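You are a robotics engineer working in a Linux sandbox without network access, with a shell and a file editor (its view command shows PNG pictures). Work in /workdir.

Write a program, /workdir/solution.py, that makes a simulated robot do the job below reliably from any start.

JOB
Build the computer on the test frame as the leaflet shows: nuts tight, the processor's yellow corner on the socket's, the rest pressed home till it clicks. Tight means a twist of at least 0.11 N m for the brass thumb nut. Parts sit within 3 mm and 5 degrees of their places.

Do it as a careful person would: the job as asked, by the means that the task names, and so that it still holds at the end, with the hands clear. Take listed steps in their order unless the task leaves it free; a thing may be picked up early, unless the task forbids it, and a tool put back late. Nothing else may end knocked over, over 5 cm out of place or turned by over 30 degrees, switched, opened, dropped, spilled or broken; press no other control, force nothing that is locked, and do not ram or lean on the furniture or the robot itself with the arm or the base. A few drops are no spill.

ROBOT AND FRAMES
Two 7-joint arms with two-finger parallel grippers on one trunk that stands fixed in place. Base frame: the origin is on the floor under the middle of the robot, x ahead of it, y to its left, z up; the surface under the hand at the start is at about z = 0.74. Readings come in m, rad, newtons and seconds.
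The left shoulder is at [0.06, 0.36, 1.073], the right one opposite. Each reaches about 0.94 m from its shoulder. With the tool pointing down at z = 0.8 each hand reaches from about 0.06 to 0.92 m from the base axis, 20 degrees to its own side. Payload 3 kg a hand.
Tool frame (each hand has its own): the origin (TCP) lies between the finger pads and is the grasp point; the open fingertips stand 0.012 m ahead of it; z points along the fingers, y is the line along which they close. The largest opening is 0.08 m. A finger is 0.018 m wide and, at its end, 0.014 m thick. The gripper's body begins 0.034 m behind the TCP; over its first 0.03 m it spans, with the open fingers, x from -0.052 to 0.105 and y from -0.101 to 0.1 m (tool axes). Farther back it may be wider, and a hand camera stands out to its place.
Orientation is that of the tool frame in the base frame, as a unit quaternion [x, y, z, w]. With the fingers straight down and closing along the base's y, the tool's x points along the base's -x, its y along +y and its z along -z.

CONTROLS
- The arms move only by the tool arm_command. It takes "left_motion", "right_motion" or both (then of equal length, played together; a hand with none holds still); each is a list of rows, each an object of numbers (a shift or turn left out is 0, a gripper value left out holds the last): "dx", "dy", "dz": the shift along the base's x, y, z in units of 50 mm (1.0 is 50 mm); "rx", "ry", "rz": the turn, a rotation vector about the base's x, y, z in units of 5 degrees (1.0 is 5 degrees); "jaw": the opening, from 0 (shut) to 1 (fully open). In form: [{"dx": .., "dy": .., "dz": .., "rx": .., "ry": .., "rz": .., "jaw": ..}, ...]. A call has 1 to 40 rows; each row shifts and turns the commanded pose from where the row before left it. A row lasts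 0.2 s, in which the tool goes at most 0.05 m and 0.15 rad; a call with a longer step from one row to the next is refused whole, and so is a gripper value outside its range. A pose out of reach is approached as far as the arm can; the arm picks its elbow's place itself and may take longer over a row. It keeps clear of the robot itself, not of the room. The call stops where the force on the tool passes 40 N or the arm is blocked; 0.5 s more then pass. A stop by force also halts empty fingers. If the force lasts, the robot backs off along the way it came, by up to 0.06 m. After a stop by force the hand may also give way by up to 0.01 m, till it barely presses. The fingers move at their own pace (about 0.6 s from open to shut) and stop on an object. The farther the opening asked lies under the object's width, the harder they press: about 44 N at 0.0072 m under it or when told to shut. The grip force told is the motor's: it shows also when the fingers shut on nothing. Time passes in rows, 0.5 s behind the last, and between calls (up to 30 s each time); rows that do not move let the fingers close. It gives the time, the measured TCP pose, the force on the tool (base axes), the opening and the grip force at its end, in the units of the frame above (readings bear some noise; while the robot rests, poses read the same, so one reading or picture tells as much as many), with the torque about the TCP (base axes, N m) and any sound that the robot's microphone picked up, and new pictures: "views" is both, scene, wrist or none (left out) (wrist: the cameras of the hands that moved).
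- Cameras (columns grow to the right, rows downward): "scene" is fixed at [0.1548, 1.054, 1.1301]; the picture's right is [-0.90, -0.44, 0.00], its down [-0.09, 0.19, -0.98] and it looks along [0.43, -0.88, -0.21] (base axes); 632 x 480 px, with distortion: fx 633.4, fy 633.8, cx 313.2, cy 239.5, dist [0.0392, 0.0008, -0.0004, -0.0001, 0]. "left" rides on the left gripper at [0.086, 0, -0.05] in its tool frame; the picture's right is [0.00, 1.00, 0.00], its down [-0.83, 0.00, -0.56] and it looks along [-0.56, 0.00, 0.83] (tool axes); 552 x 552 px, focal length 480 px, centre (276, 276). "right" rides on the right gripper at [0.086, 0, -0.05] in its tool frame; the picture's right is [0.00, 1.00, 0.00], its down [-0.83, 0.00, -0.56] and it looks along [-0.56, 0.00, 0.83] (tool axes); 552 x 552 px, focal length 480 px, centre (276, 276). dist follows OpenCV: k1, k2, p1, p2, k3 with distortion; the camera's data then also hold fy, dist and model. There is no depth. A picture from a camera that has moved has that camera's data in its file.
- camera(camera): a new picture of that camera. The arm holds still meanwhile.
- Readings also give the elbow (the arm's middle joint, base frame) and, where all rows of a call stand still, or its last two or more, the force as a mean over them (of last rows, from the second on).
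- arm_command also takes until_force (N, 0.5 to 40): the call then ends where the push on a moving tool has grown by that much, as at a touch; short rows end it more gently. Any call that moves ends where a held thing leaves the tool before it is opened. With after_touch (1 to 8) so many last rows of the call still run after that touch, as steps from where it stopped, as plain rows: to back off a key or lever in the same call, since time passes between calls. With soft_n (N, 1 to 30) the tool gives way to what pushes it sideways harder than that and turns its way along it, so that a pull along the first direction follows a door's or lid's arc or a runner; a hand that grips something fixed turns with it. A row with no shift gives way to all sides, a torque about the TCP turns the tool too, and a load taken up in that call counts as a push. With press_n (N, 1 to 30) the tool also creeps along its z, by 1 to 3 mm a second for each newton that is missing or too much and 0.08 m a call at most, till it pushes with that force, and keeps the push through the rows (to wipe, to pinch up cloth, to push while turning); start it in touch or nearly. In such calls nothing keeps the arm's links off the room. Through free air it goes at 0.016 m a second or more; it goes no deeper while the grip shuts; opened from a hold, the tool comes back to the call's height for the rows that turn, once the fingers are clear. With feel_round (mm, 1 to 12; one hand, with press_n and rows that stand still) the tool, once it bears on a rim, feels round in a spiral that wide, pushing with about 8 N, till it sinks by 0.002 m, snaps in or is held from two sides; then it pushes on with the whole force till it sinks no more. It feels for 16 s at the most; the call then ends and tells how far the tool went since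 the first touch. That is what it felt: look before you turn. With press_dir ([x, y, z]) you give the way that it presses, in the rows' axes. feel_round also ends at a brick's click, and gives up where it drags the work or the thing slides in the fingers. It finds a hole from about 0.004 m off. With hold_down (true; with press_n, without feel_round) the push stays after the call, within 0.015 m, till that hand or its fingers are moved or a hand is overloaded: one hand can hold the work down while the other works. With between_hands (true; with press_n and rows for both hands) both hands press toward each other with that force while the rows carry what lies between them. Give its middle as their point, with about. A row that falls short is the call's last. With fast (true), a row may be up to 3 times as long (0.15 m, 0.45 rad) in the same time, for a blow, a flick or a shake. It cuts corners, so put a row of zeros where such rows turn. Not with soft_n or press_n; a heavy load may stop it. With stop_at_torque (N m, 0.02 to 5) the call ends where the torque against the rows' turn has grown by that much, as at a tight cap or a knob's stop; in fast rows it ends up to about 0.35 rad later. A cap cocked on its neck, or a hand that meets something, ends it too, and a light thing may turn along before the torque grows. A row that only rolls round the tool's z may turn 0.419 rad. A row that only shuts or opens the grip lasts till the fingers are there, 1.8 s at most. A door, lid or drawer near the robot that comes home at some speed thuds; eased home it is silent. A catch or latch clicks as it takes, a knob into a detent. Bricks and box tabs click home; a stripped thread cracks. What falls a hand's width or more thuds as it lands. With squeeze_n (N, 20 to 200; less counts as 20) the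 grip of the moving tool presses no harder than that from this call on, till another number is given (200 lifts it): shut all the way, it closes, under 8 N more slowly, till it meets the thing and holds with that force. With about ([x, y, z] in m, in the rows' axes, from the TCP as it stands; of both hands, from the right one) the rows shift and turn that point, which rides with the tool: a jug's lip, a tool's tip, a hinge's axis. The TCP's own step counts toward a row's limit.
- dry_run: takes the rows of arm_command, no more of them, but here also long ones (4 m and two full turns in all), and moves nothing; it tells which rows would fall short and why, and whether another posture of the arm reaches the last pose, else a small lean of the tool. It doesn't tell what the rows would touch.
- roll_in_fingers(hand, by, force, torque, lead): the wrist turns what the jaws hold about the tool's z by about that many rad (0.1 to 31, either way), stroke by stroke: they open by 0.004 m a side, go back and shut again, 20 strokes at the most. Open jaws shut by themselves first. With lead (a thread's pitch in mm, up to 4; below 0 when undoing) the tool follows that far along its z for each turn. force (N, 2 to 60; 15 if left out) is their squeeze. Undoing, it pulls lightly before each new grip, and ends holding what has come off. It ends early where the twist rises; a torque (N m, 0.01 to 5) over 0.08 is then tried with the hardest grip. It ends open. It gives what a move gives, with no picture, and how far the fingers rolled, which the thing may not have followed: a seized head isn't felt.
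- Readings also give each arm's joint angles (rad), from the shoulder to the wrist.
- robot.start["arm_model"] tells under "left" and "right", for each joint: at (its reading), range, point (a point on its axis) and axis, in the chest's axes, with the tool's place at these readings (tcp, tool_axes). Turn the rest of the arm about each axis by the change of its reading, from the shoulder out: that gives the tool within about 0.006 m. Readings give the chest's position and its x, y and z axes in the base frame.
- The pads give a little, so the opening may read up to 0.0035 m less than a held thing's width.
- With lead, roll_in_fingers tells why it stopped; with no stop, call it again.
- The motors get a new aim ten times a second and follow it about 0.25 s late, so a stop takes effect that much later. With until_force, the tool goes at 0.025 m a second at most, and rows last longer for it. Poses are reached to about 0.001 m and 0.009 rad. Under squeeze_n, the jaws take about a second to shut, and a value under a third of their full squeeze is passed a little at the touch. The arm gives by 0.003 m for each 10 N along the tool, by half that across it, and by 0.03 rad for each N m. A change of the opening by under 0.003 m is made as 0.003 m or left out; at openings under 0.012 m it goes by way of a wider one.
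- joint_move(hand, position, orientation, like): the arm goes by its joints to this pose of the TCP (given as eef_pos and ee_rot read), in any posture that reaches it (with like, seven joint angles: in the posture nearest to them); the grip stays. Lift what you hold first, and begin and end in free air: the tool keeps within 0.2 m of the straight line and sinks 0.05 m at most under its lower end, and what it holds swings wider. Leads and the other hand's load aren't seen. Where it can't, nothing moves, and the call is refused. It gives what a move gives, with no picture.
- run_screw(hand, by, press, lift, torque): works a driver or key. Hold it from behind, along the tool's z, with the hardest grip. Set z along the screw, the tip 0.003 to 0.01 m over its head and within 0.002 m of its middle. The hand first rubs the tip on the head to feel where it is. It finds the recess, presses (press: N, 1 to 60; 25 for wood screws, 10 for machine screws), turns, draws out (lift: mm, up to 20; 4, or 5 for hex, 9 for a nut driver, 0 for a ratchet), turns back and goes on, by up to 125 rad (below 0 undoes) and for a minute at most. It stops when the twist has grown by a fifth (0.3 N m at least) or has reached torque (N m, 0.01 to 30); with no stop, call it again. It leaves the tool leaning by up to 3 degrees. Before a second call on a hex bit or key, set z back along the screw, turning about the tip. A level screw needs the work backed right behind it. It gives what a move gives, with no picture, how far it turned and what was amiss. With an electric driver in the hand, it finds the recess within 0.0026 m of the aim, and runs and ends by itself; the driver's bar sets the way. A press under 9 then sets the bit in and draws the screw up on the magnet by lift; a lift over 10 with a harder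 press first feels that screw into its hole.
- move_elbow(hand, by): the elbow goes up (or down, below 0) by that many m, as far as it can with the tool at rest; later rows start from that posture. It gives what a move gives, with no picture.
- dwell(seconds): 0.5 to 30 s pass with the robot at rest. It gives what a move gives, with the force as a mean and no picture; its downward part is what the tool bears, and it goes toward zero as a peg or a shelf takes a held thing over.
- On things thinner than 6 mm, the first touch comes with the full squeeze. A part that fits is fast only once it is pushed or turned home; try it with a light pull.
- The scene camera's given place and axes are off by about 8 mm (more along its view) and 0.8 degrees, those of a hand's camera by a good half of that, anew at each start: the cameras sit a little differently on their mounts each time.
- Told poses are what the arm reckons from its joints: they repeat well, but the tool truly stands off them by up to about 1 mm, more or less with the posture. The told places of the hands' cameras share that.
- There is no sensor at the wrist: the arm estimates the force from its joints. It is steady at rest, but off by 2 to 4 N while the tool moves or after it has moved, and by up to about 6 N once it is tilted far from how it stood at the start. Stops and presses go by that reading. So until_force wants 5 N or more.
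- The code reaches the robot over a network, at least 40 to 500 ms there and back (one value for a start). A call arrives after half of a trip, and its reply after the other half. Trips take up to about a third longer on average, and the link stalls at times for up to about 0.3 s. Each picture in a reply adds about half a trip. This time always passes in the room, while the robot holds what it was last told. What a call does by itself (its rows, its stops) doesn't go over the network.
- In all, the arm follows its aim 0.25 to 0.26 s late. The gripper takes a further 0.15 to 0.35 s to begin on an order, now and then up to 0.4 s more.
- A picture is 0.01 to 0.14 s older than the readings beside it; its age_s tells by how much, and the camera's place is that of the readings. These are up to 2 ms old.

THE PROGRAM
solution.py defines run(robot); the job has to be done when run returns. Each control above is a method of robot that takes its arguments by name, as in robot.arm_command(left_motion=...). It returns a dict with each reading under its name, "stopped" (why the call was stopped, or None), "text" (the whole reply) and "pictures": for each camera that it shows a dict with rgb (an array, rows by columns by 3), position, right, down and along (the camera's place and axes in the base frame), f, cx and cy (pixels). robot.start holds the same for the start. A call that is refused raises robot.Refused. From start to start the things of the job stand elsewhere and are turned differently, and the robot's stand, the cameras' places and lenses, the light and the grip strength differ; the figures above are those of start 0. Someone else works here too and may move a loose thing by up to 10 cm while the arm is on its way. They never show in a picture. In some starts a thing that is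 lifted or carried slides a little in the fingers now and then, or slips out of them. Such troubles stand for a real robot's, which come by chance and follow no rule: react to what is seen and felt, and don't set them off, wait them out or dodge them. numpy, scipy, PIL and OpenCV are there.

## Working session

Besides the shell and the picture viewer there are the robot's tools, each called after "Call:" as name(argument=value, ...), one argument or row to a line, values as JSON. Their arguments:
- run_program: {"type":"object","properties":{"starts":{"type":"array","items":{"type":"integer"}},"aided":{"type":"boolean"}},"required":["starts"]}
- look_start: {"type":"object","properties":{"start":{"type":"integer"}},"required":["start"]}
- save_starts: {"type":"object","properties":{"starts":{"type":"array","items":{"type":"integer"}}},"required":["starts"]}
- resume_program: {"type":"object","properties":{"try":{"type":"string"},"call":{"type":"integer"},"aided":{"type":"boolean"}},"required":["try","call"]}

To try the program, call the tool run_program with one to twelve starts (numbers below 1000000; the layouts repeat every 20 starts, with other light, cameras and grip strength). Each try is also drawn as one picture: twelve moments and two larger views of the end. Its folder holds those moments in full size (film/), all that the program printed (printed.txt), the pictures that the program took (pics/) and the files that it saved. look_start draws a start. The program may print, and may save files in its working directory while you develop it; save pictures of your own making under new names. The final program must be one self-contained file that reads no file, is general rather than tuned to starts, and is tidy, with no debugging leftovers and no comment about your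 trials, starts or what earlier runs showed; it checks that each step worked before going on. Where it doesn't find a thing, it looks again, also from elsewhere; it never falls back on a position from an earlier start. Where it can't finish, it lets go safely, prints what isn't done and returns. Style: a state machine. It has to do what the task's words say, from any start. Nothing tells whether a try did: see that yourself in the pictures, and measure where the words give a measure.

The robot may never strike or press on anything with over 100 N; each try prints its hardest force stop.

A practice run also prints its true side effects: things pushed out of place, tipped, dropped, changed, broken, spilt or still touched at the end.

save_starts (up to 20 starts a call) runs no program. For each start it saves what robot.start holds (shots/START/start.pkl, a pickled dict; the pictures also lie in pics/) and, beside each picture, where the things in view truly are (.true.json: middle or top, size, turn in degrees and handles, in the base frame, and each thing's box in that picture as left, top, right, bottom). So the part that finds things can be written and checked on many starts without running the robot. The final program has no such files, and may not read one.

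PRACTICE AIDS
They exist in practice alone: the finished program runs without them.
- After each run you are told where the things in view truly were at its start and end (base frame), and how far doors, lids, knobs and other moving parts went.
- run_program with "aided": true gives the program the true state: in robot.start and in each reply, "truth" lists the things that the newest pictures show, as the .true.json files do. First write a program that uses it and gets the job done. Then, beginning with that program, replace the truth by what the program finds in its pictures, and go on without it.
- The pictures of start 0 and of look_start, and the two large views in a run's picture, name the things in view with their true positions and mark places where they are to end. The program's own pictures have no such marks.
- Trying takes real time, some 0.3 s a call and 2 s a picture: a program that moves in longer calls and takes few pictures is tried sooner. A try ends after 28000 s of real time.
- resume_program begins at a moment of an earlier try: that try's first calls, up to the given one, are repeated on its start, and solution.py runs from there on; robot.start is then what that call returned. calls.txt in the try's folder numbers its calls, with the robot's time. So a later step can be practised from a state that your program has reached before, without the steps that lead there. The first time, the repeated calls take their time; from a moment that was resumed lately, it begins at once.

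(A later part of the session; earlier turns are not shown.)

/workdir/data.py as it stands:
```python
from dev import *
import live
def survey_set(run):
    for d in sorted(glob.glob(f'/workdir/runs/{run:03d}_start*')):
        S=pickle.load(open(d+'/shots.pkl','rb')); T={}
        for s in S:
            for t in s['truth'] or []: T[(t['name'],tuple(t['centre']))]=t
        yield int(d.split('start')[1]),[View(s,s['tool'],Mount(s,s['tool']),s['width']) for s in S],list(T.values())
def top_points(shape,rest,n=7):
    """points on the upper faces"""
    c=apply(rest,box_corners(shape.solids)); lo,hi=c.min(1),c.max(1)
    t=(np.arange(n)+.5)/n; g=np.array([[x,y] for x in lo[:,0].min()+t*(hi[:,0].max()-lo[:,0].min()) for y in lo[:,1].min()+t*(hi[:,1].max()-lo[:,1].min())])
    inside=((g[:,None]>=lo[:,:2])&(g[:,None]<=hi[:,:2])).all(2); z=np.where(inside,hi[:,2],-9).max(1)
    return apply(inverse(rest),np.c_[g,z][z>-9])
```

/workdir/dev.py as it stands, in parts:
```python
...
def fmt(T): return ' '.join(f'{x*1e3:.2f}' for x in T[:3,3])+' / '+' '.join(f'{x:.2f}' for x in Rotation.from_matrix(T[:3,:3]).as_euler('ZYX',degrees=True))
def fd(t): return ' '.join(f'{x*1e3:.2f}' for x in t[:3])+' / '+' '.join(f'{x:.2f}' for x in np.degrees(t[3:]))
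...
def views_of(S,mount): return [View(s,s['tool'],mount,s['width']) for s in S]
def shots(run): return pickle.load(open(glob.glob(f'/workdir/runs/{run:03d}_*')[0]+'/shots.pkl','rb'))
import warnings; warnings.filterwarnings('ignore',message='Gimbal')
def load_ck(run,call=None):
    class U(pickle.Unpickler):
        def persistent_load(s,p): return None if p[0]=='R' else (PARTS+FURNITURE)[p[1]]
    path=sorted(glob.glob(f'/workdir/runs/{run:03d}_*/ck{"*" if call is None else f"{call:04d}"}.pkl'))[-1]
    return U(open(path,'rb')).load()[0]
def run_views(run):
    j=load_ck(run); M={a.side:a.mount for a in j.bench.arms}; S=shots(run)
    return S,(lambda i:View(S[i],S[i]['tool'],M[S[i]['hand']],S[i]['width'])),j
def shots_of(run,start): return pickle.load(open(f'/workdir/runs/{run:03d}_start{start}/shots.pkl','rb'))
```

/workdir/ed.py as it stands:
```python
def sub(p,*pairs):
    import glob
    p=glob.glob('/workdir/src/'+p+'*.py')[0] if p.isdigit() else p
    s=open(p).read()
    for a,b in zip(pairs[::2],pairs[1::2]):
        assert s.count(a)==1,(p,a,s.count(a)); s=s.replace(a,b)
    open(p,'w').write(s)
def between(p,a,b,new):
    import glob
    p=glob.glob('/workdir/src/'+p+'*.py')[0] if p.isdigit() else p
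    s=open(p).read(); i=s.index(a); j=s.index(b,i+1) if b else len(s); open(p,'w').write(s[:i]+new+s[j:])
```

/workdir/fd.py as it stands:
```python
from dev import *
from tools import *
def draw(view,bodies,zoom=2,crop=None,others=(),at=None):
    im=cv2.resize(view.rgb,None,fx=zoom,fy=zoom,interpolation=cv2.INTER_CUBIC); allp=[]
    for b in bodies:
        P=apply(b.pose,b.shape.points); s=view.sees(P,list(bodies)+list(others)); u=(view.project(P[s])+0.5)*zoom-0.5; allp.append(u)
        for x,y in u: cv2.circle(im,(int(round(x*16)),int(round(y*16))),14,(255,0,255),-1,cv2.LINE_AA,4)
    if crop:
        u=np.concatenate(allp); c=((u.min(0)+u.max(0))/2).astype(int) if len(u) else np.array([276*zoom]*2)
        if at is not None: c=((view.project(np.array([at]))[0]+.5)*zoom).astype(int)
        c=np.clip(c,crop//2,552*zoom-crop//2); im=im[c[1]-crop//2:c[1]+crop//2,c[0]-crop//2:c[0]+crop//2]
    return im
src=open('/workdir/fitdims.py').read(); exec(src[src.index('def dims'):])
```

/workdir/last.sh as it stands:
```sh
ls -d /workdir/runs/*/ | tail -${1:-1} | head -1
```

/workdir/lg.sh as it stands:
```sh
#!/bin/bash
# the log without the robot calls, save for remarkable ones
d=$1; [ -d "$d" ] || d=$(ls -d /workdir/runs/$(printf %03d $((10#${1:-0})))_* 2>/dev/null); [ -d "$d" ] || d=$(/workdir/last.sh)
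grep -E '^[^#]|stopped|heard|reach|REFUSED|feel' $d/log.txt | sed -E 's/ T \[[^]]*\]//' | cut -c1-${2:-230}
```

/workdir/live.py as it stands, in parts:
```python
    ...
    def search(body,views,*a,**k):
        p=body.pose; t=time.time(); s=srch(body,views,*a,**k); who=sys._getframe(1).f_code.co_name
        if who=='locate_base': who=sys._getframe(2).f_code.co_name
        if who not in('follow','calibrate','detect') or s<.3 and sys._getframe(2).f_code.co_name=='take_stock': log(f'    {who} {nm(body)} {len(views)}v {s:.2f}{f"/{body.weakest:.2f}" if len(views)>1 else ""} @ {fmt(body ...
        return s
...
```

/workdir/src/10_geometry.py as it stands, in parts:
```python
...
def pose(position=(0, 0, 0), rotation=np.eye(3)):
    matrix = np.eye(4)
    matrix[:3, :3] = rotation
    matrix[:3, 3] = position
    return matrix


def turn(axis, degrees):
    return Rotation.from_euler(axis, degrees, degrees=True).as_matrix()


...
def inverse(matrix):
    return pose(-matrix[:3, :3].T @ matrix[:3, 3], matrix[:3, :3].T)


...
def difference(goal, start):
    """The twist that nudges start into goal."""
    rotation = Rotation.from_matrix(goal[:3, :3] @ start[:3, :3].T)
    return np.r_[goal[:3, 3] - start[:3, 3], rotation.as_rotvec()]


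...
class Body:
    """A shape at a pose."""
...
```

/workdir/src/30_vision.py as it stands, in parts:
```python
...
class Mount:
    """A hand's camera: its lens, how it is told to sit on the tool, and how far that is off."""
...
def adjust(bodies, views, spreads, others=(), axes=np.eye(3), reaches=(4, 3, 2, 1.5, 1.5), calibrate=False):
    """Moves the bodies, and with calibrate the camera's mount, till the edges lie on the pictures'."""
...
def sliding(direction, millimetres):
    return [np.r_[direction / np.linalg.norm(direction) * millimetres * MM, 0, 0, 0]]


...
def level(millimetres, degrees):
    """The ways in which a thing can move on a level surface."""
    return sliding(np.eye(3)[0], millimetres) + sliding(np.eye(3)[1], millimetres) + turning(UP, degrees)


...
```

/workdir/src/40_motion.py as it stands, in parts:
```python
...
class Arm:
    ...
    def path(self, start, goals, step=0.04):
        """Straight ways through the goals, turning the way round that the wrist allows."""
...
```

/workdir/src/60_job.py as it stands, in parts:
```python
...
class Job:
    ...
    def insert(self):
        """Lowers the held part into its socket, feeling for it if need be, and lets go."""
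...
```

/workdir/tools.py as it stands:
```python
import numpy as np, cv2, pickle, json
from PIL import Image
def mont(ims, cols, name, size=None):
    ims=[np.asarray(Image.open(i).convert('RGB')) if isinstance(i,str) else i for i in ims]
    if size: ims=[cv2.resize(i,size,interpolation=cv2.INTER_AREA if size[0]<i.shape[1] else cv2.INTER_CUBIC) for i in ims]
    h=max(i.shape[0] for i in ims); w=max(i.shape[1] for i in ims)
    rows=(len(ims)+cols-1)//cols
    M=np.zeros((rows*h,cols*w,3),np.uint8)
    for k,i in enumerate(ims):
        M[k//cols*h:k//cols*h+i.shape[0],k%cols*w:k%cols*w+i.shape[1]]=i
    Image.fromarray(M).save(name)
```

```bash
cd /workdir && for s in 30 24; do echo "#### $s"; ./lg.sh runs/027_start$s 210 | grep -v "settled\|follow\|detect" | head -70; done
```

```text
#### 30
BEGIN 19:28:43
== survey:mainboard try 0 real 0 call 0
== choose:mainboard try 0 real 57 call 22
== find:mainboard try 0 real 57 call 22
== pick:mainboard try 0 real 62 call 24
    plan 0.34 left hold -73.30 0.00 29.00 / 90.00 0.00 0.00 open 36.0 yaw 9 INSERT
    calibrated True 7 0.69 409.66 281.14 755.03 / -80.86 0.09 0.04 mount 2.68 -0.20 -3.07 / -0.01 0.05 -0.18
== find:mainboard try 0 real 111 call 46
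== pick:mainboard try 0 real 116 call 48
    plan 0.34 left hold -73.30 0.00 29.00 / 90.00 0.00 0.00 open 36.0 yaw 9 INSERT
    examine mainboard 1v 0.59 @ 409.84 281.08 754.98 / -80.92 0.09 0.03 d -0.05 -0.26 -0.05 / -0.08 -0.11 -0.21 1.3s
    examine mainboard 2v 0.57/0.52 @ 409.73 281.01 755.24 / -80.91 -0.03 -0.03 d -0.11 -0.07 0.26 / -0.13 0.04 0.01 0.2s
    grip 0.31 0.02 -0.20 / 0.14 -0.19 -0.08 seen 0.35 0.02 -0.14 / 0.14 0.30 -0.08 0.41
== insert:mainboard try 0 real 141 call 58
    sight_base test frame 1v 0.51 @ 426.45 -26.18 739.86 / -85.81 0.01 0.03 d 7.64 -1.26 -0.14 / -0.00 0.00 -0.25 0.1s
    insert test frame 1v 0.55 @ 428.45 -25.74 739.86 / -85.83 -0.00 -0.00 d 2.00 0.44 -0.00 / -0.00 0.00 -0.02 0.0s
    insert test frame 2v 0.27/0.21 @ 426.64 -25.83 739.60 / -85.74 -0.01 -0.00 d 0.19 0.35 -0.26 / -0.01 -0.00 0.08 0.2s
!! TROUBLE insert the test frame is not where it was
== recover:mainboard try 1 real 158 call 63
== insert:mainboard try 1 real 180 call 68
    sight_base test frame 1v 0.00 @ 412.62 -32.12 739.86 / -87.87 0.05 -0.04 d -8.00 -8.00 0.00 / 0.00 0.00 -2.50 0.1s
!! TROUBLE insert the test frame is not where it was
== recover:mainboard try 2 real 192 call 70
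== insert:mainboard try 2 real 204 call 74
    watch_load mainboard 1v 0.14 @ 375.10 19.68 814.79 / -85.29 -0.31 11.57 d 5.89 0.31 -9.53 / 1.09 -12.01 -0.13 0.2s
    watch_load mainboard 1v 0.13 @ 369.99 19.42 812.40 / -84.87 -0.30 -3.79 d 0.78 0.05 -11.93 / -0.21 3.30 0.20 5.4s
!! TROUBLE insert the mainboard lies askew in the fingers
== recover:mainboard try 3 real 226 call 76
== set_aside:mainboard try 3 real 244 call 80
!! TROUBLE set_aside there is no place to lay the mainboard down
== recover:mainboard try 4 real 245 call 80
== insert:mainboard try 4 real 245 call 80
#81 t=219 l arm_ motion=27 | 362.0 94.2 1174.1 ypr 4.5 0.1 0.2 F [-1.0, -0.2, 1.1] w 0.0/33 heard: thud stopped in row 18 (left hand): the held thing left the tool; the commanded pose is now the measured one
!! TROUBLE insert the left hand was stopped on its way
== recover:mainboard try 5 real 255 call 81
== find:mainboard try 5 real 265 call 85
== pick:mainboard try 5 real 345 call 114
    plan 1.30 right hold -73.30 0.00 29.00 / 90.00 0.00 0.00 open 36.0 yaw 94 INSERT
#116 t=320 r arm_ motion=18 | 734.6 -62.6 977.4 ypr -57.1 28.6 5.6 F [-1.6, -1.3, 5.1] w 79.8/0 stopped in row 18 (right hand): the force on the tool passed its limit at 46 N (the readings are from after the st
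!! TROUBLE pick the right hand was stopped on its way
== recover:mainboard try 6 real 353 call 116
== find:mainboard try 6 real 353 call 116
!! TROUBLE find the mainboard is not to be found
== recover:mainboard try 7 real 473 call 157
== finish:mainboard try 7 real 473 call 157
END real 477
#### 24
BEGIN 19:28:43
== survey:mainboard try 0 real 0 call 0
== choose:mainboard try 0 real 85 call 35
== find:mainboard try 0 real 85 call 35
== pick:mainboard try 0 real 112 call 47
    plan 0.45 left hold -73.30 0.00 29.00 / 90.00 0.00 0.00 open 36.0 yaw -83 INSERT
    calibrated False 7 0.0 376.22 169.76 754.30 / -172.99 0.27 -0.08 mount 0.00 0.00 0.00 / 0.00 0.00 0.00
!! TROUBLE pick the mainboard is not where it was
== recover:mainboard try 1 real 148 call 64
== find:mainboard try 1 real 148 call 64
== pick:mainboard try 1 real 158 call 67
    plan 0.74 left hold -73.30 0.00 29.00 / 90.00 0.00 0.00 open 36.0 yaw -83 INSERT
    calibrated False 7 0.0 378.67 168.54 754.30 / -172.86 0.46 0.26 mount 0.00 0.00 0.00 / 0.00 0.00 0.00
!! TROUBLE pick the mainboard is not where it was
== recover:mainboard try 2 real 198 call 84
== find:mainboard try 2 real 198 call 84
== pick:mainboard try 2 real 210 call 88
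    plan 0.85 right hold -73.30 0.00 29.00 / -90.00 0.00 0.00 open 36.0 yaw 97 INSERT
    calibrated True 7 0.57 379.33 165.28 751.98 / -172.16 0.02 -0.01 mount -0.08 1.88 -0.63 / -0.39 -0.45 -0.81
== find:mainboard try 2 real 253 call 108
== pick:mainboard try 2 real 317 call 129
    plan 0.78 right hold -73.30 0.00 29.00 / -90.00 0.00 0.00 open 36.0 yaw 97 INSERT
    examine mainboard 1v 0.56 @ 380.16 165.76 751.75 / -172.22 0.14 0.03 d 3.65 -1.33 -2.55 / 0.25 0.37 0.54 3.5s
    examine mainboard 2v 0.47/0.33 @ 379.95 165.91 751.16 / -172.19 -0.05 -0.14 d -0.21 0.15 -0.58 / 0.15 0.21 0.03 0.5s
    grip 0.29 -0.02 1.11 / -0.23 0.04 -0.35 seen 0.36 -0.02 0.88 / -0.23 0.12 -0.35 0.39
== insert:mainboard try 2 real 339 call 139
    sight_base test frame 1v 0.43 @ 365.49 -160.71 740.02 / -86.23 0.25 -0.08 d 1.92 -2.81 0.02 / 0.00 0.01 0.08 0.1s
    insert test frame 1v 0.75 @ 364.98 -159.62 740.02 / -86.26 0.00 -0.00 d -0.51 1.09 0.00 / 0.00 0.00 -0.03 0.0s
    insert test frame 2v 0.34/0.24 @ 365.57 -160.37 739.54 / -86.04 0.00 -0.01 d 0.08 0.34 -0.48 / -0.00 0.01 0.19 0.1s
    on seat mainboard -0.21 -0.24 5.33 / -0.09 0.19 -0.06 0.53
== inspect:mainboard try 2 real 366 call 156
    examine mainboard 1v 0.44 @ 365.91 -158.98 765.20 / -86.02 0.33 0.12 d 0.59 1.20 -5.26 / 0.15 -0.17 0.11 5.2s
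    examine mainboard 2v 0.45/0.36 @ 365.36 -159.43 763.93 / -86.11 0.41 0.01 d -0.55 -0.45 -1.27 / 0.08 0.11 -0.09 0.7s
    on seat mainboard -0.79 -0.41 -1.69 / -0.01 0.22 -0.21 0.54
== choose:mainboard try 2 real 379 call 161
== find:processor try 0 real 379 call 161
== pick:processor try 0 real 390 call 165
    plan 1.61 right hold 0.00 0.00 12.40 / 180.00 0.00 0.00 open 49.4 yaw 88 INSERT
#166 t=403 r arm_ motion=24 | 316.4 -393.7 880.3 ypr 87.9 -0.0 -0.2 F [0.2, -0.1, 1.0] w 49.7/0 right hand out of reach, approached as far as the arm can: row 22 (row 22: joint 2, 4 at its end (1 is at the shou
!! TROUBLE pick the right hand was stopped on its way
== recover:processor try 1 real 394 call 166
== find:processor try 1 real 394 call 166
== pick:processor try 1 real 401 call 170
    plan 1.77 right hold 0.00 0.00 12.40 / 180.00 0.00 0.00 open 49.4 yaw 88 INSERT
#171 t=421 r arm_ motion=24 | 313.7 -393.2 897.7 ypr 88.1 -0.2 0.2 F [0.8, 1.5, 0.2] w 49.7/0 right hand out of reach, approached as far as the arm can: row 22 (row 22: joint 2, 4 at its end (1 is at the should
!! TROUBLE pick the right hand was stopped on its way
== recover:processor try 2 real 404 call 171
== find:processor try 2 real 404 call 171
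== pick:processor try 2 real 413 call 175
    plan 2.03 right hold 0.00 0.00 12.40 / 180.00 0.00 0.00 open 49.4 yaw 88 INSERT
#176 t=438 r arm_ motion=24 | 316.3 -393.9 880.6 ypr 88.1 0.0 0.0 F [-1.2, 0.6, 1.0] w 49.7/0 right hand out of reach, approached as far as the arm can: row 22 (row 22: joint 2, 4 at its end (1 is at the should
!! TROUBLE pick the right hand was stopped on its way
== recover:processor try 3 real 417 call 176
== find:processor try 3 real 417 call 176
== pick:processor try 3 real 426 call 180
    plan 2.62 right hold 0.00 0.00 12.40 / 180.00 0.00 0.00 open 49.4 yaw 88 INSERT
    examine processor 1v 0.61 @ 313.40 -443.64 750.28 / -91.90 0.07 -0.11 d 1.01 -0.17 -2.52 / 0.03 0.03 0.54 1.1s
    examine processor 2v 0.58/0.54 @ 313.25 -443.69 750.45 / -91.95 0.07 -0.15 d -0.15 -0.05 0.17 / 0.00 0.04 -0.05 0.1s
    grip -0.18 0.02 0.05 / 0.21 -0.16 -0.72 seen -0.14 0.02 -0.18 / 0.21 -0.33 -0.72 0.41
== insert:processor try 3 real 440 call 189
    sight_base base 1v 0.49 @ 365.67 -159.77 763.45 / -85.86 0.17 0.00 d 0.55 -0.16 0.00 / 0.17 0.01 0.19 0.6s
    insert base 1v 0.55 @ 365.76 -159.60 763.47 / -85.73 0.20 -0.26 d 0.09 0.17 0.02 / 0.18 0.28 0.13 0.1s
    insert base 2v 0.51/0.50 @ 365.71 -159.70 763.40 / -85.81 0.15 -0.11 d 0.04 0.07 -0.05 / 0.14 0.12 0.05 0.2s
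    on seat processor -0.52 0.27 2.20 / -0.23 0.09 -0.20 0.58
    on seat processor -1.30 0.45 2.60 / -0.71 0.00 -0.12 0.58
!! TROUBLE insert the processor does not go in
== recover:processor try 4 real 481 call 205
#207 t=514 r arm_ motion=26 | 389.0 -138.8 1051.7 ypr 85.6 3.1 0.5 F [0.4, 1.0, -0.6] w 22.9/0 heard: thud stopped in row 9 (right hand): the held thing left the tool; the commanded pose is now the measured one
!! TROUBLE recover the right hand was stopped on its way
== recover:processor try 5 real 485 call 207
```

```bash
cd /workdir && grep -n "shot" runs/027_start24/log.txt | head -40 | cut -c1-80 | tr '\n' ';'; cat > tmp/a.py <<'E'
import sys; sys.path.insert(0,'/workdir')
from data import *
from fd import draw,mont
S=shots_of(27,24)
mont([s['rgb'] for s in S[:24]],6,'tmp/a.png',(320,320))
E
python3 tmp/a.py;  ./lg.sh runs/027_start24 170 | head -60
```

```text
5:#3 shot 0 left survey:mainboard;12:#7 shot 1 right survey:mainboard;17:#10 shot 2 right survey:mainboard;22:#13 shot 3 right survey:mainboard;27:#17 shot 4 left survey:mainboard;31:#20 shot 5 right survey:mainboard;35:#23 shot 6 left survey:mainboard;38:#25 shot 7 right survey:mainboard;42:#28 shot 8 right survey:mainboard;46:#31 shot 9 right survey:mainboard;48:#33 shot 10 right survey:mainboard;57:#35 shot 11 left survey:mainboard;62:#37 shot 12 left find:mainboard;66:#39 shot 13 left find:mainboard;69:#41 shot 14 right find:mainboard;74:#45 shot 15 right find:mainboard;77:#47 shot 16 left find:mainboard;82:#50 shot 17 left pick:mainboard;84:#52 shot 18 left pick:mainboard;86:#54 shot 19 left pick:mainboard;88:#56 shot 20 left pick:mainboard;90:#58 shot 21 left pick:mainboard;93:#61 shot 22 left pick:mainboard;96:#64 shot 23 left pick:mainboard;103:#67 shot 24 left find:mainboard;107:#69 shot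 25 left pick:mainboard;109:#71 shot 26 left pick:mainboard;112:#74 shot 27 left pick:mainboard;114:#76 shot 28 left pick:mainboard;116:#78 shot 29 left pick:mainboard;119:#81 shot 30 left pick:mainboard;122:#84 shot 31 left pick:mainboard;130:#88 shot 32 left find:mainboard;135:#91 shot 33 right pick:mainboard;137:#93 shot 34 right pick:mainboard;139:#95 shot 35 right pick:mainboard;141:#97 shot 36 right pick:mainboard;143:#99 shot 37 right pick:mainboard;146:#102 shot 38 right pick:mainboard;149:#105 shot 39 right pick:mainboard;BEGIN 19:28:43
== survey:mainboard try 0 real 0 call 0
    detect test frame [] 0.8s
    detect mainboard tray [('386.82 128.82 740.00 / -85.42 -0.11 0.01', 0.55), ('375.54 131.28 740.00 / -175.45 -0.00 -0.02', 0.34)] 0.3s
    detect component tray [] 0.2s
    detect test frame [('358.76 -154.86 740.00 / -87.02 -0.03 0.01', 0.32), ('674.55 -173.07 740.00 / -94.02 -0.02 -0.01', 0.31)] 0.5s
    detect component tray [] 0.3s
    detect test frame [] 0.4s
    detect component tray [('397.30 -432.96 740.00 / -92.80 0.01 -0.14', 0.78), ('371.05 -431.69 740.00 / -92.80 0.03 -0.07', 0.58), ('388.71 -416.34 740.00 / 177.29 -0.0
    detect test frame [] 0.4s
    detect test frame [] 0.7s
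    detect test frame [] 0.7s
    detect test frame [] 0.3s
    detect test frame [] 0.4s
    detect leaflet [('650.41 -105.87 872.90 / -93.74 0.19 62.88', 0.36)] 0.4s
    detect processor [('307.17 -439.05 752.80 / -93.19 0.00 -0.01', 0.73)] 0.5s
    detect chipset cooler [('476.62 -353.45 744.00 / -92.58 0.01 0.00', 0.64), ('284.06 -544.07 744.00 / -93.39 0.00 -0.01', 0.26)] 0.3s
    detect heat sink [('304.33 -513.69 744.00 / -92.89 -0.01 0.01', 0.6)] 0.3s
    detect fan [('393.40 -518.06 744.00 / -93.05 0.06 -0.00', 0.67), ('393.45 -517.90 744.00 / -93.42 0.02 0.00', 0.51)] 0.3s
    detect power module [('393.04 -443.85 744.00 / -92.71 -0.01 0.00', 0.69), ('393.04 -443.85 744.00 / -92.75 -0.02 0.00', 0.69), ('286.73 -517.80 749.70 / -107.97 90.00
    detect memory module [('348.10 -335.50 738.50 / -93.15 0.03 0.01', 0.65), ('346.00 -375.91 738.50 / -93.27 0.02 0.01', 0.46), ('342.53 -335.21 738.50 / -93.17 0.03 -0
    detect graphics card [('498.00 -485.11 743.50 / -93.10 0.08 0.10', 0.39), ('498.01 -484.92 743.50 / -93.24 0.02 0.10', 0.38), ('497.47 -494.74 743.50 / -93.42 0.02 0.
    detect mainboard [('377.00 171.38 754.30 / -173.15 -0.09 -0.12', 0.59), ('378.11 162.90 754.30 / -173.48 -0.06 0.06', 0.32), ('375.24 185.74 754.30 / -173.06 -0.06 0.
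== choose:mainboard try 0 real 85 call 35
== find:mainboard try 0 real 85 call 35
    follow mainboard 1v 0.29 @ 379.46 169.01 756.35 / -173.17 -0.08 0.06 d 2.46 -2.37 2.05 / -0.18 -0.04 -0.01 0.2s
    detect mainboard [] 1.1s
    detect mainboard [('379.05 170.13 754.30 / -172.97 0.39 0.31', 0.31)] 1.2s
    detect mainboard [] 0.2s
    detect mainboard [] 0.2s
== pick:mainboard try 0 real 112 call 47
    plan 0.45 left hold -73.30 0.00 29.00 / 90.00 0.00 0.00 open 36.0 yaw -83 INSERT
    calibrated False 7 0.0 376.22 169.76 754.30 / -172.99 0.27 -0.08 mount 0.00 0.00 0.00 / 0.00 0.00 0.00
!! TROUBLE pick the mainboard is not where it was
== recover:mainboard try 1 real 148 call 64
== find:mainboard try 1 real 148 call 64
== pick:mainboard try 1 real 158 call 67
    plan 0.74 left hold -73.30 0.00 29.00 / 90.00 0.00 0.00 open 36.0 yaw -83 INSERT
    calibrated False 7 0.0 378.67 168.54 754.30 / -172.86 0.46 0.26 mount 0.00 0.00 0.00 / 0.00 0.00 0.00
!! TROUBLE pick the mainboard is not where it was
== recover:mainboard try 2 real 198 call 84
== find:mainboard try 2 real 198 call 84
== pick:mainboard try 2 real 210 call 88
    plan 0.85 right hold -73.30 0.00 29.00 / -90.00 0.00 0.00 open 36.0 yaw 97 INSERT
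    calibrated True 7 0.57 379.33 165.28 751.98 / -172.16 0.02 -0.01 mount -0.08 1.88 -0.63 / -0.39 -0.45 -0.81
== find:mainboard try 2 real 253 call 108
    follow mainboard 1v 0.26 @ 376.10 171.82 752.33 / -172.89 -0.27 -0.28 d -3.24 6.54 0.34 / 0.22 0.31 -0.73 0.3s
    detect mainboard [] 3.8s
    detect mainboard [('378.17 168.22 754.30 / -173.65 -0.02 -0.04', 0.27)] 4.7s
    follow mainboard 1v 0.27 @ 377.88 170.30 753.05 / -172.38 0.11 0.03 d 0.99 2.48 1.07 / -0.09 0.01 0.38 0.5s
    detect mainboard [] 3.6s
    follow mainboard 1v 0.26 @ 375.80 171.98 751.90 / -172.78 -0.22 -0.26 d -1.09 4.16 -0.09 / 0.16 0.38 -0.02 0.3s
    detect mainboard [('378.78 168.90 754.30 / -172.91 0.12 0.27', 0.31)] 3.8s
    detect mainboard [('378.09 169.79 754.30 / -172.63 0.44 0.16', 0.32)] 3.8s
    detect mainboard [] 1.2s
    detect mainboard [] 0.8s
== pick:mainboard try 2 real 317 call 129
    plan 0.78 right hold -73.30 0.00 29.00 / -90.00 0.00 0.00 open 36.0 yaw 97 INSERT
    examine mainboard 1v 0.56 @ 380.16 165.76 751.75 / -172.22 0.14 0.03 d 3.65 -1.33 -2.55 / 0.25 0.37 0.54 3.5s
    examine mainboard 2v 0.47/0.33 @ 379.95 165.91 751.16 / -172.19 -0.05 -0.14 d -0.21 0.15 -0.58 / 0.15 0.21 0.03 0.5s
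```

View /workdir/tmp/a.png

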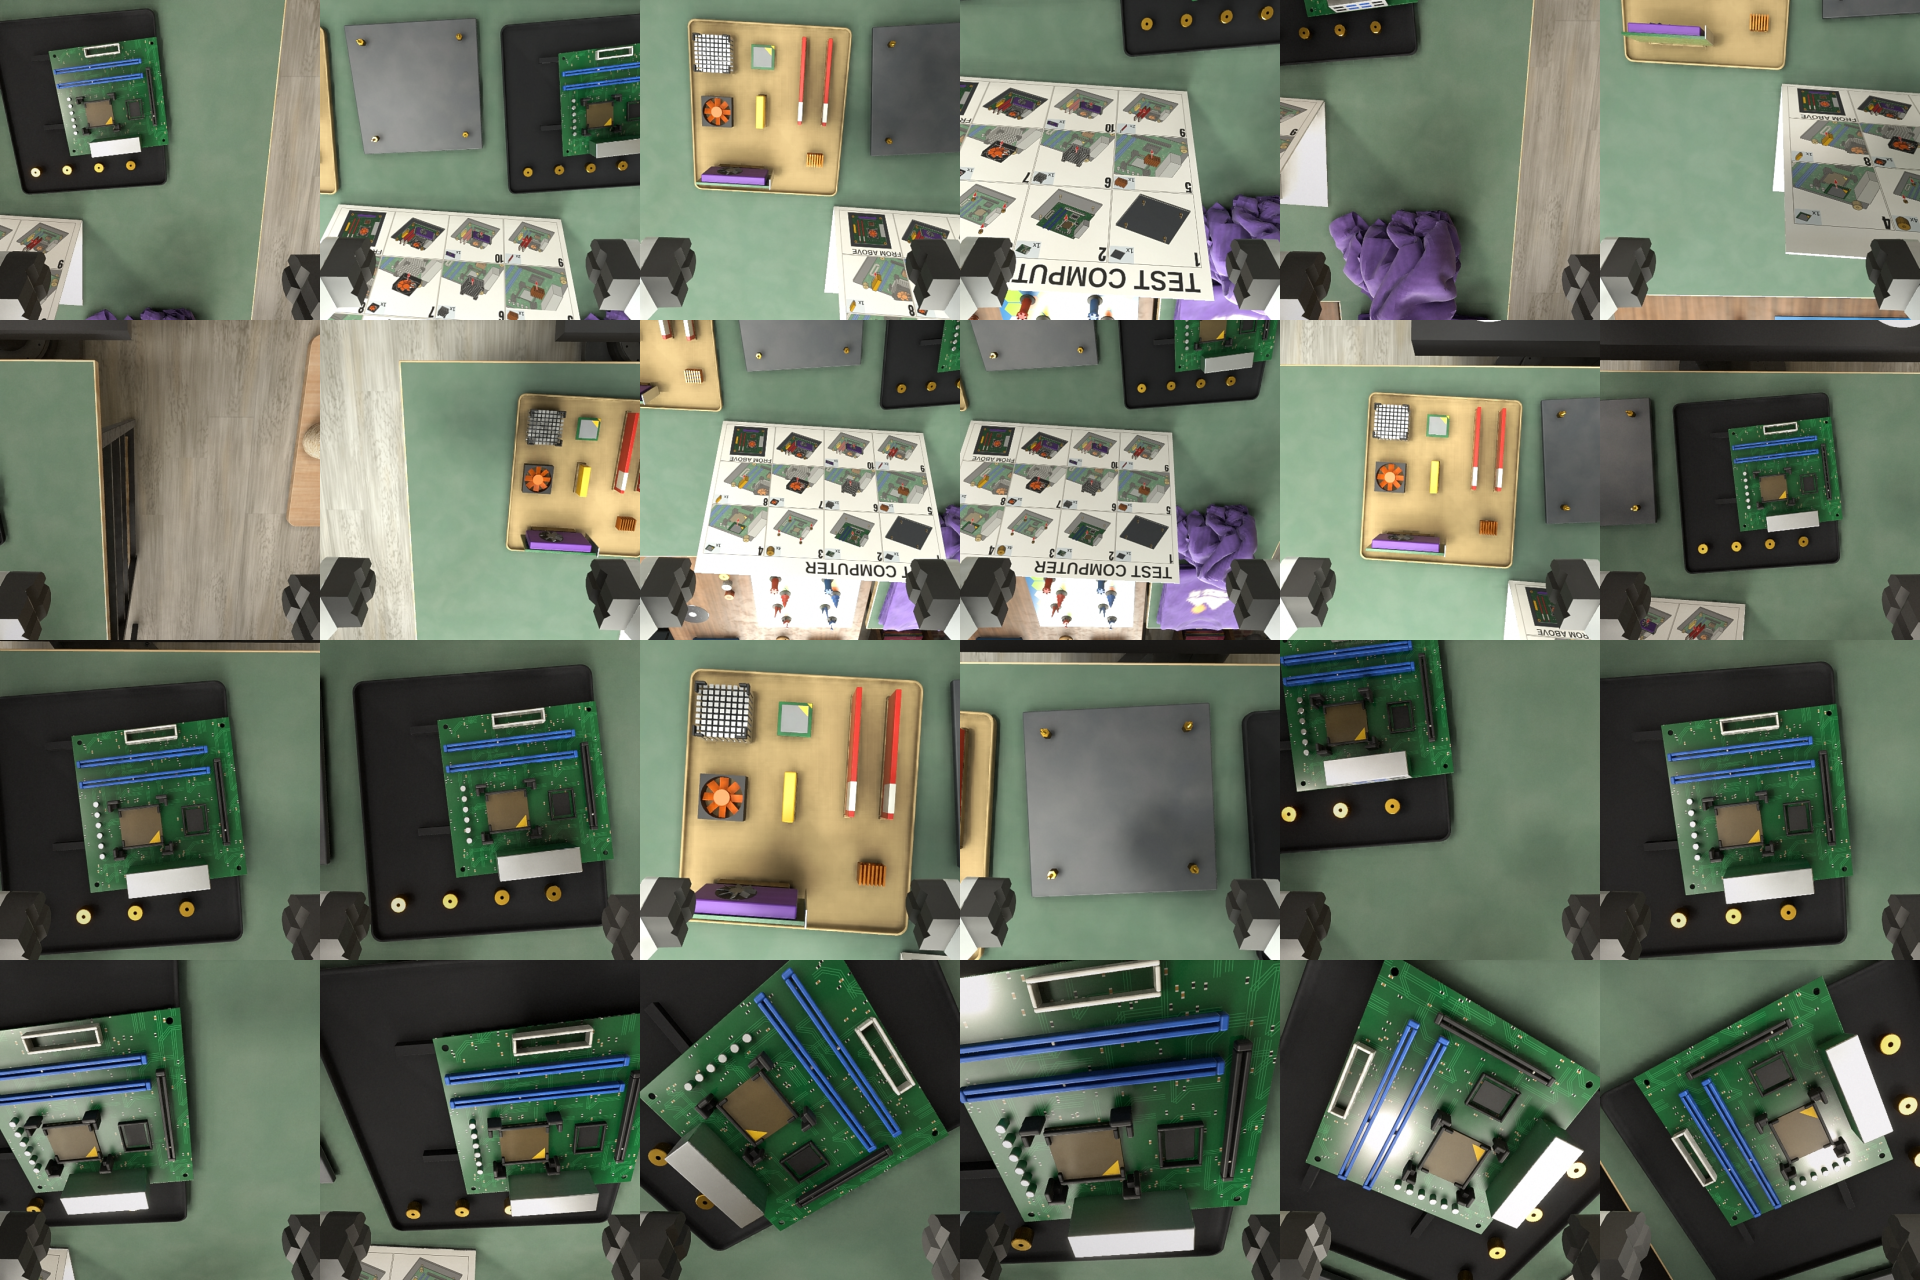

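```bash
cd /workdir && cat > tmp/a.py <<'E'
import sys; sys.path.insert(0,'/workdir')
from data import *
from fd import draw,mont
S=shots_of(27,24)
for idx in ([11,12,13]+list(range(17,24)),list(range(33,40))):
    m=Mount(S[idx[0]],S[idx[0]]['tool']); V=views_of([S[i] for i in idx],m); print(S[idx[0]]['f'],S[idx[0]]['cx'],fmt(m.told))
    for v in V:
        b=Body(BOARD.shape,pose([.380,.165,.7546],turn('z',-173)))
        t=time.time(); ray=b.middle-v.eye[:3,3]
        search(b,[v],level(14,2)+sliding(ray,14),FREE); adjust([b],[v],[FREE])
        print(round(b.support,2),fmt(b.pose),'cam',fd(difference(inverse(v.eye)@b.pose,inverse(v.eye)@pose([.380,.165,.7546],turn('z',-173)))),f'{time.time()-t:.1f}')
E
python3 tmp/a.py
```

```text
480.0 276.0 86.28 0.70 -49.94 / 89.94 -0.11 -34.22
0.61 377.10 169.96 761.40 / -173.05 -0.32 -0.23 cam 4.96 -2.85 -6.82 / 0.34 0.19 0.05 0.4
0.67 377.94 169.30 760.85 / -173.06 -0.37 -0.36 cam 4.30 -2.01 -6.27 / 0.41 0.31 0.06 0.9
0.66 378.36 169.56 761.04 / -173.01 -0.23 -0.16 cam 4.56 -1.59 -6.46 / 0.25 0.13 0.01 0.7
0.66 377.16 169.10 760.83 / -172.99 -0.51 -0.35 cam 4.13 -2.37 -6.40 / 0.54 0.29 0.02 1.7
0.62 374.76 168.66 758.67 / -172.81 -0.07 -0.56 cam 3.66 -2.04 -6.32 / 0.14 0.56 0.15 1.5
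0.64 375.21 169.07 759.03 / -172.93 -0.00 -0.26 cam 4.07 -1.46 -6.36 / 0.04 0.25 0.09 1.6
0.62 374.86 163.31 759.82 / -172.89 -0.49 0.20 cam 3.61 -1.53 -6.41 / 0.45 0.30 0.01 3.4
0.5 375.13 168.61 758.67 / -172.81 -0.05 -0.38 cam 3.60 -1.76 -6.09 / 0.09 0.42 0.05 8.8
0.6 380.66 171.17 759.81 / -172.93 0.13 -0.57 cam 4.11 -2.12 -6.66 / 0.45 0.38 0.10 3.6
0.71 385.20 167.73 759.91 / -172.98 0.23 -0.18 cam 4.00 -2.33 -6.42 / 0.26 0.13 0.03 2.1
480.0 276.0 86.50 0.32 -50.04 / 90.00 -0.04 -34.28
0.65 375.25 167.52 750.86 / -173.03 -0.58 -0.70 cam 2.56 -5.00 3.37 / 0.66 0.62 0.07 1.4
0.63 377.88 167.04 748.94 / -172.66 -0.26 -0.82 cam 2.07 -4.92 3.50 / 0.36 0.84 0.16 1.4
0.64 377.86 167.14 749.78 / -172.79 -0.15 -0.54 cam 2.16 -4.46 2.78 / 0.22 0.55 0.11 1.5
0.64 378.76 167.78 749.96 / -172.93 0.09 -0.85 cam 1.82 -4.14 3.20 / 0.44 0.70 0.24 3.1
0.54 378.56 166.26 749.39 / -172.80 -0.07 -0.60 cam 1.30 -4.13 3.48 / 0.15 0.60 0.17 8.8
0.64 376.83 164.46 749.77 / -172.86 -0.82 -0.07 cam 2.32 -4.04 3.46 / 0.49 0.66 0.14 4.2
0.66 378.56 161.82 749.93 / -172.82 -0.74 0.46 cam 2.46 -3.89 3.58 / 0.28 0.84 0.10 2.1
```

```bash
cd /workdir && cat > tmp/e.py <<'E'
import sys; sys.path.insert(0,'/workdir')
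from ed import *
sub('dev.py','''def load_ck(run,call=None):''','''def load_ck(run,call=None,start='*'):''',
'''f'/workdir/runs/{run:03d}_*/ck{"*" if call is None else f"{call:04d}"}.pkl\'''','''f'/workdir/runs/{run:03d}_start{start}/ck{"*" if call is None else f"{call:04d}"}.pkl\'''',
'''def run_views(run):
    j=load_ck(run); M={a.side:a.mount for a in j.bench.arms}; S=shots(run)''','''def run_views(run,start='*'):
    j=load_ck(run,None,start); M={a.side:a.mount for a in j.bench.arms}; S=shots(run) if start=='*' else shots_of(run,start)''')
E
python3 tmp/e.py; grep -h "shot.*insert" runs/027_start{20,27,30}/log.txt; cat > tmp/a.py <<'E'
import sys; sys.path.insert(0,'/workdir')
from data import *
from fd import draw,mont
ims=[]
for st,P in ((20,(.691,-.006,-90)),(27,(.468,-.014,-109)),(30,(.429,-.025,-86))):
    S,V,j=run_views(27,st)
    ii=[i for i,s in enumerate(S) if s['tag'].startswith('insert')][:2]
    for i in ii: ims.append(draw(V(i),[Body(FRAME.shape,pose([P[0],P[1],.74],turn('z',P[2])))],zoom=1.2))
mont(ims[0::2]+ims[1::2],3,'tmp/a.png')
E
python3 tmp/a.py
```

```text
#73 shot 24 left insert:mainboard
#76 shot 25 left insert:mainboard
#57 shot 20 left insert:mainboard
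#60 shot 21 left insert:mainboard
#60 shot 20 left insert:mainboard
#63 shot 21 left insert:mainboard
#70 shot 23 left insert:mainboard
#76 shot 25 left insert:mainboard
```

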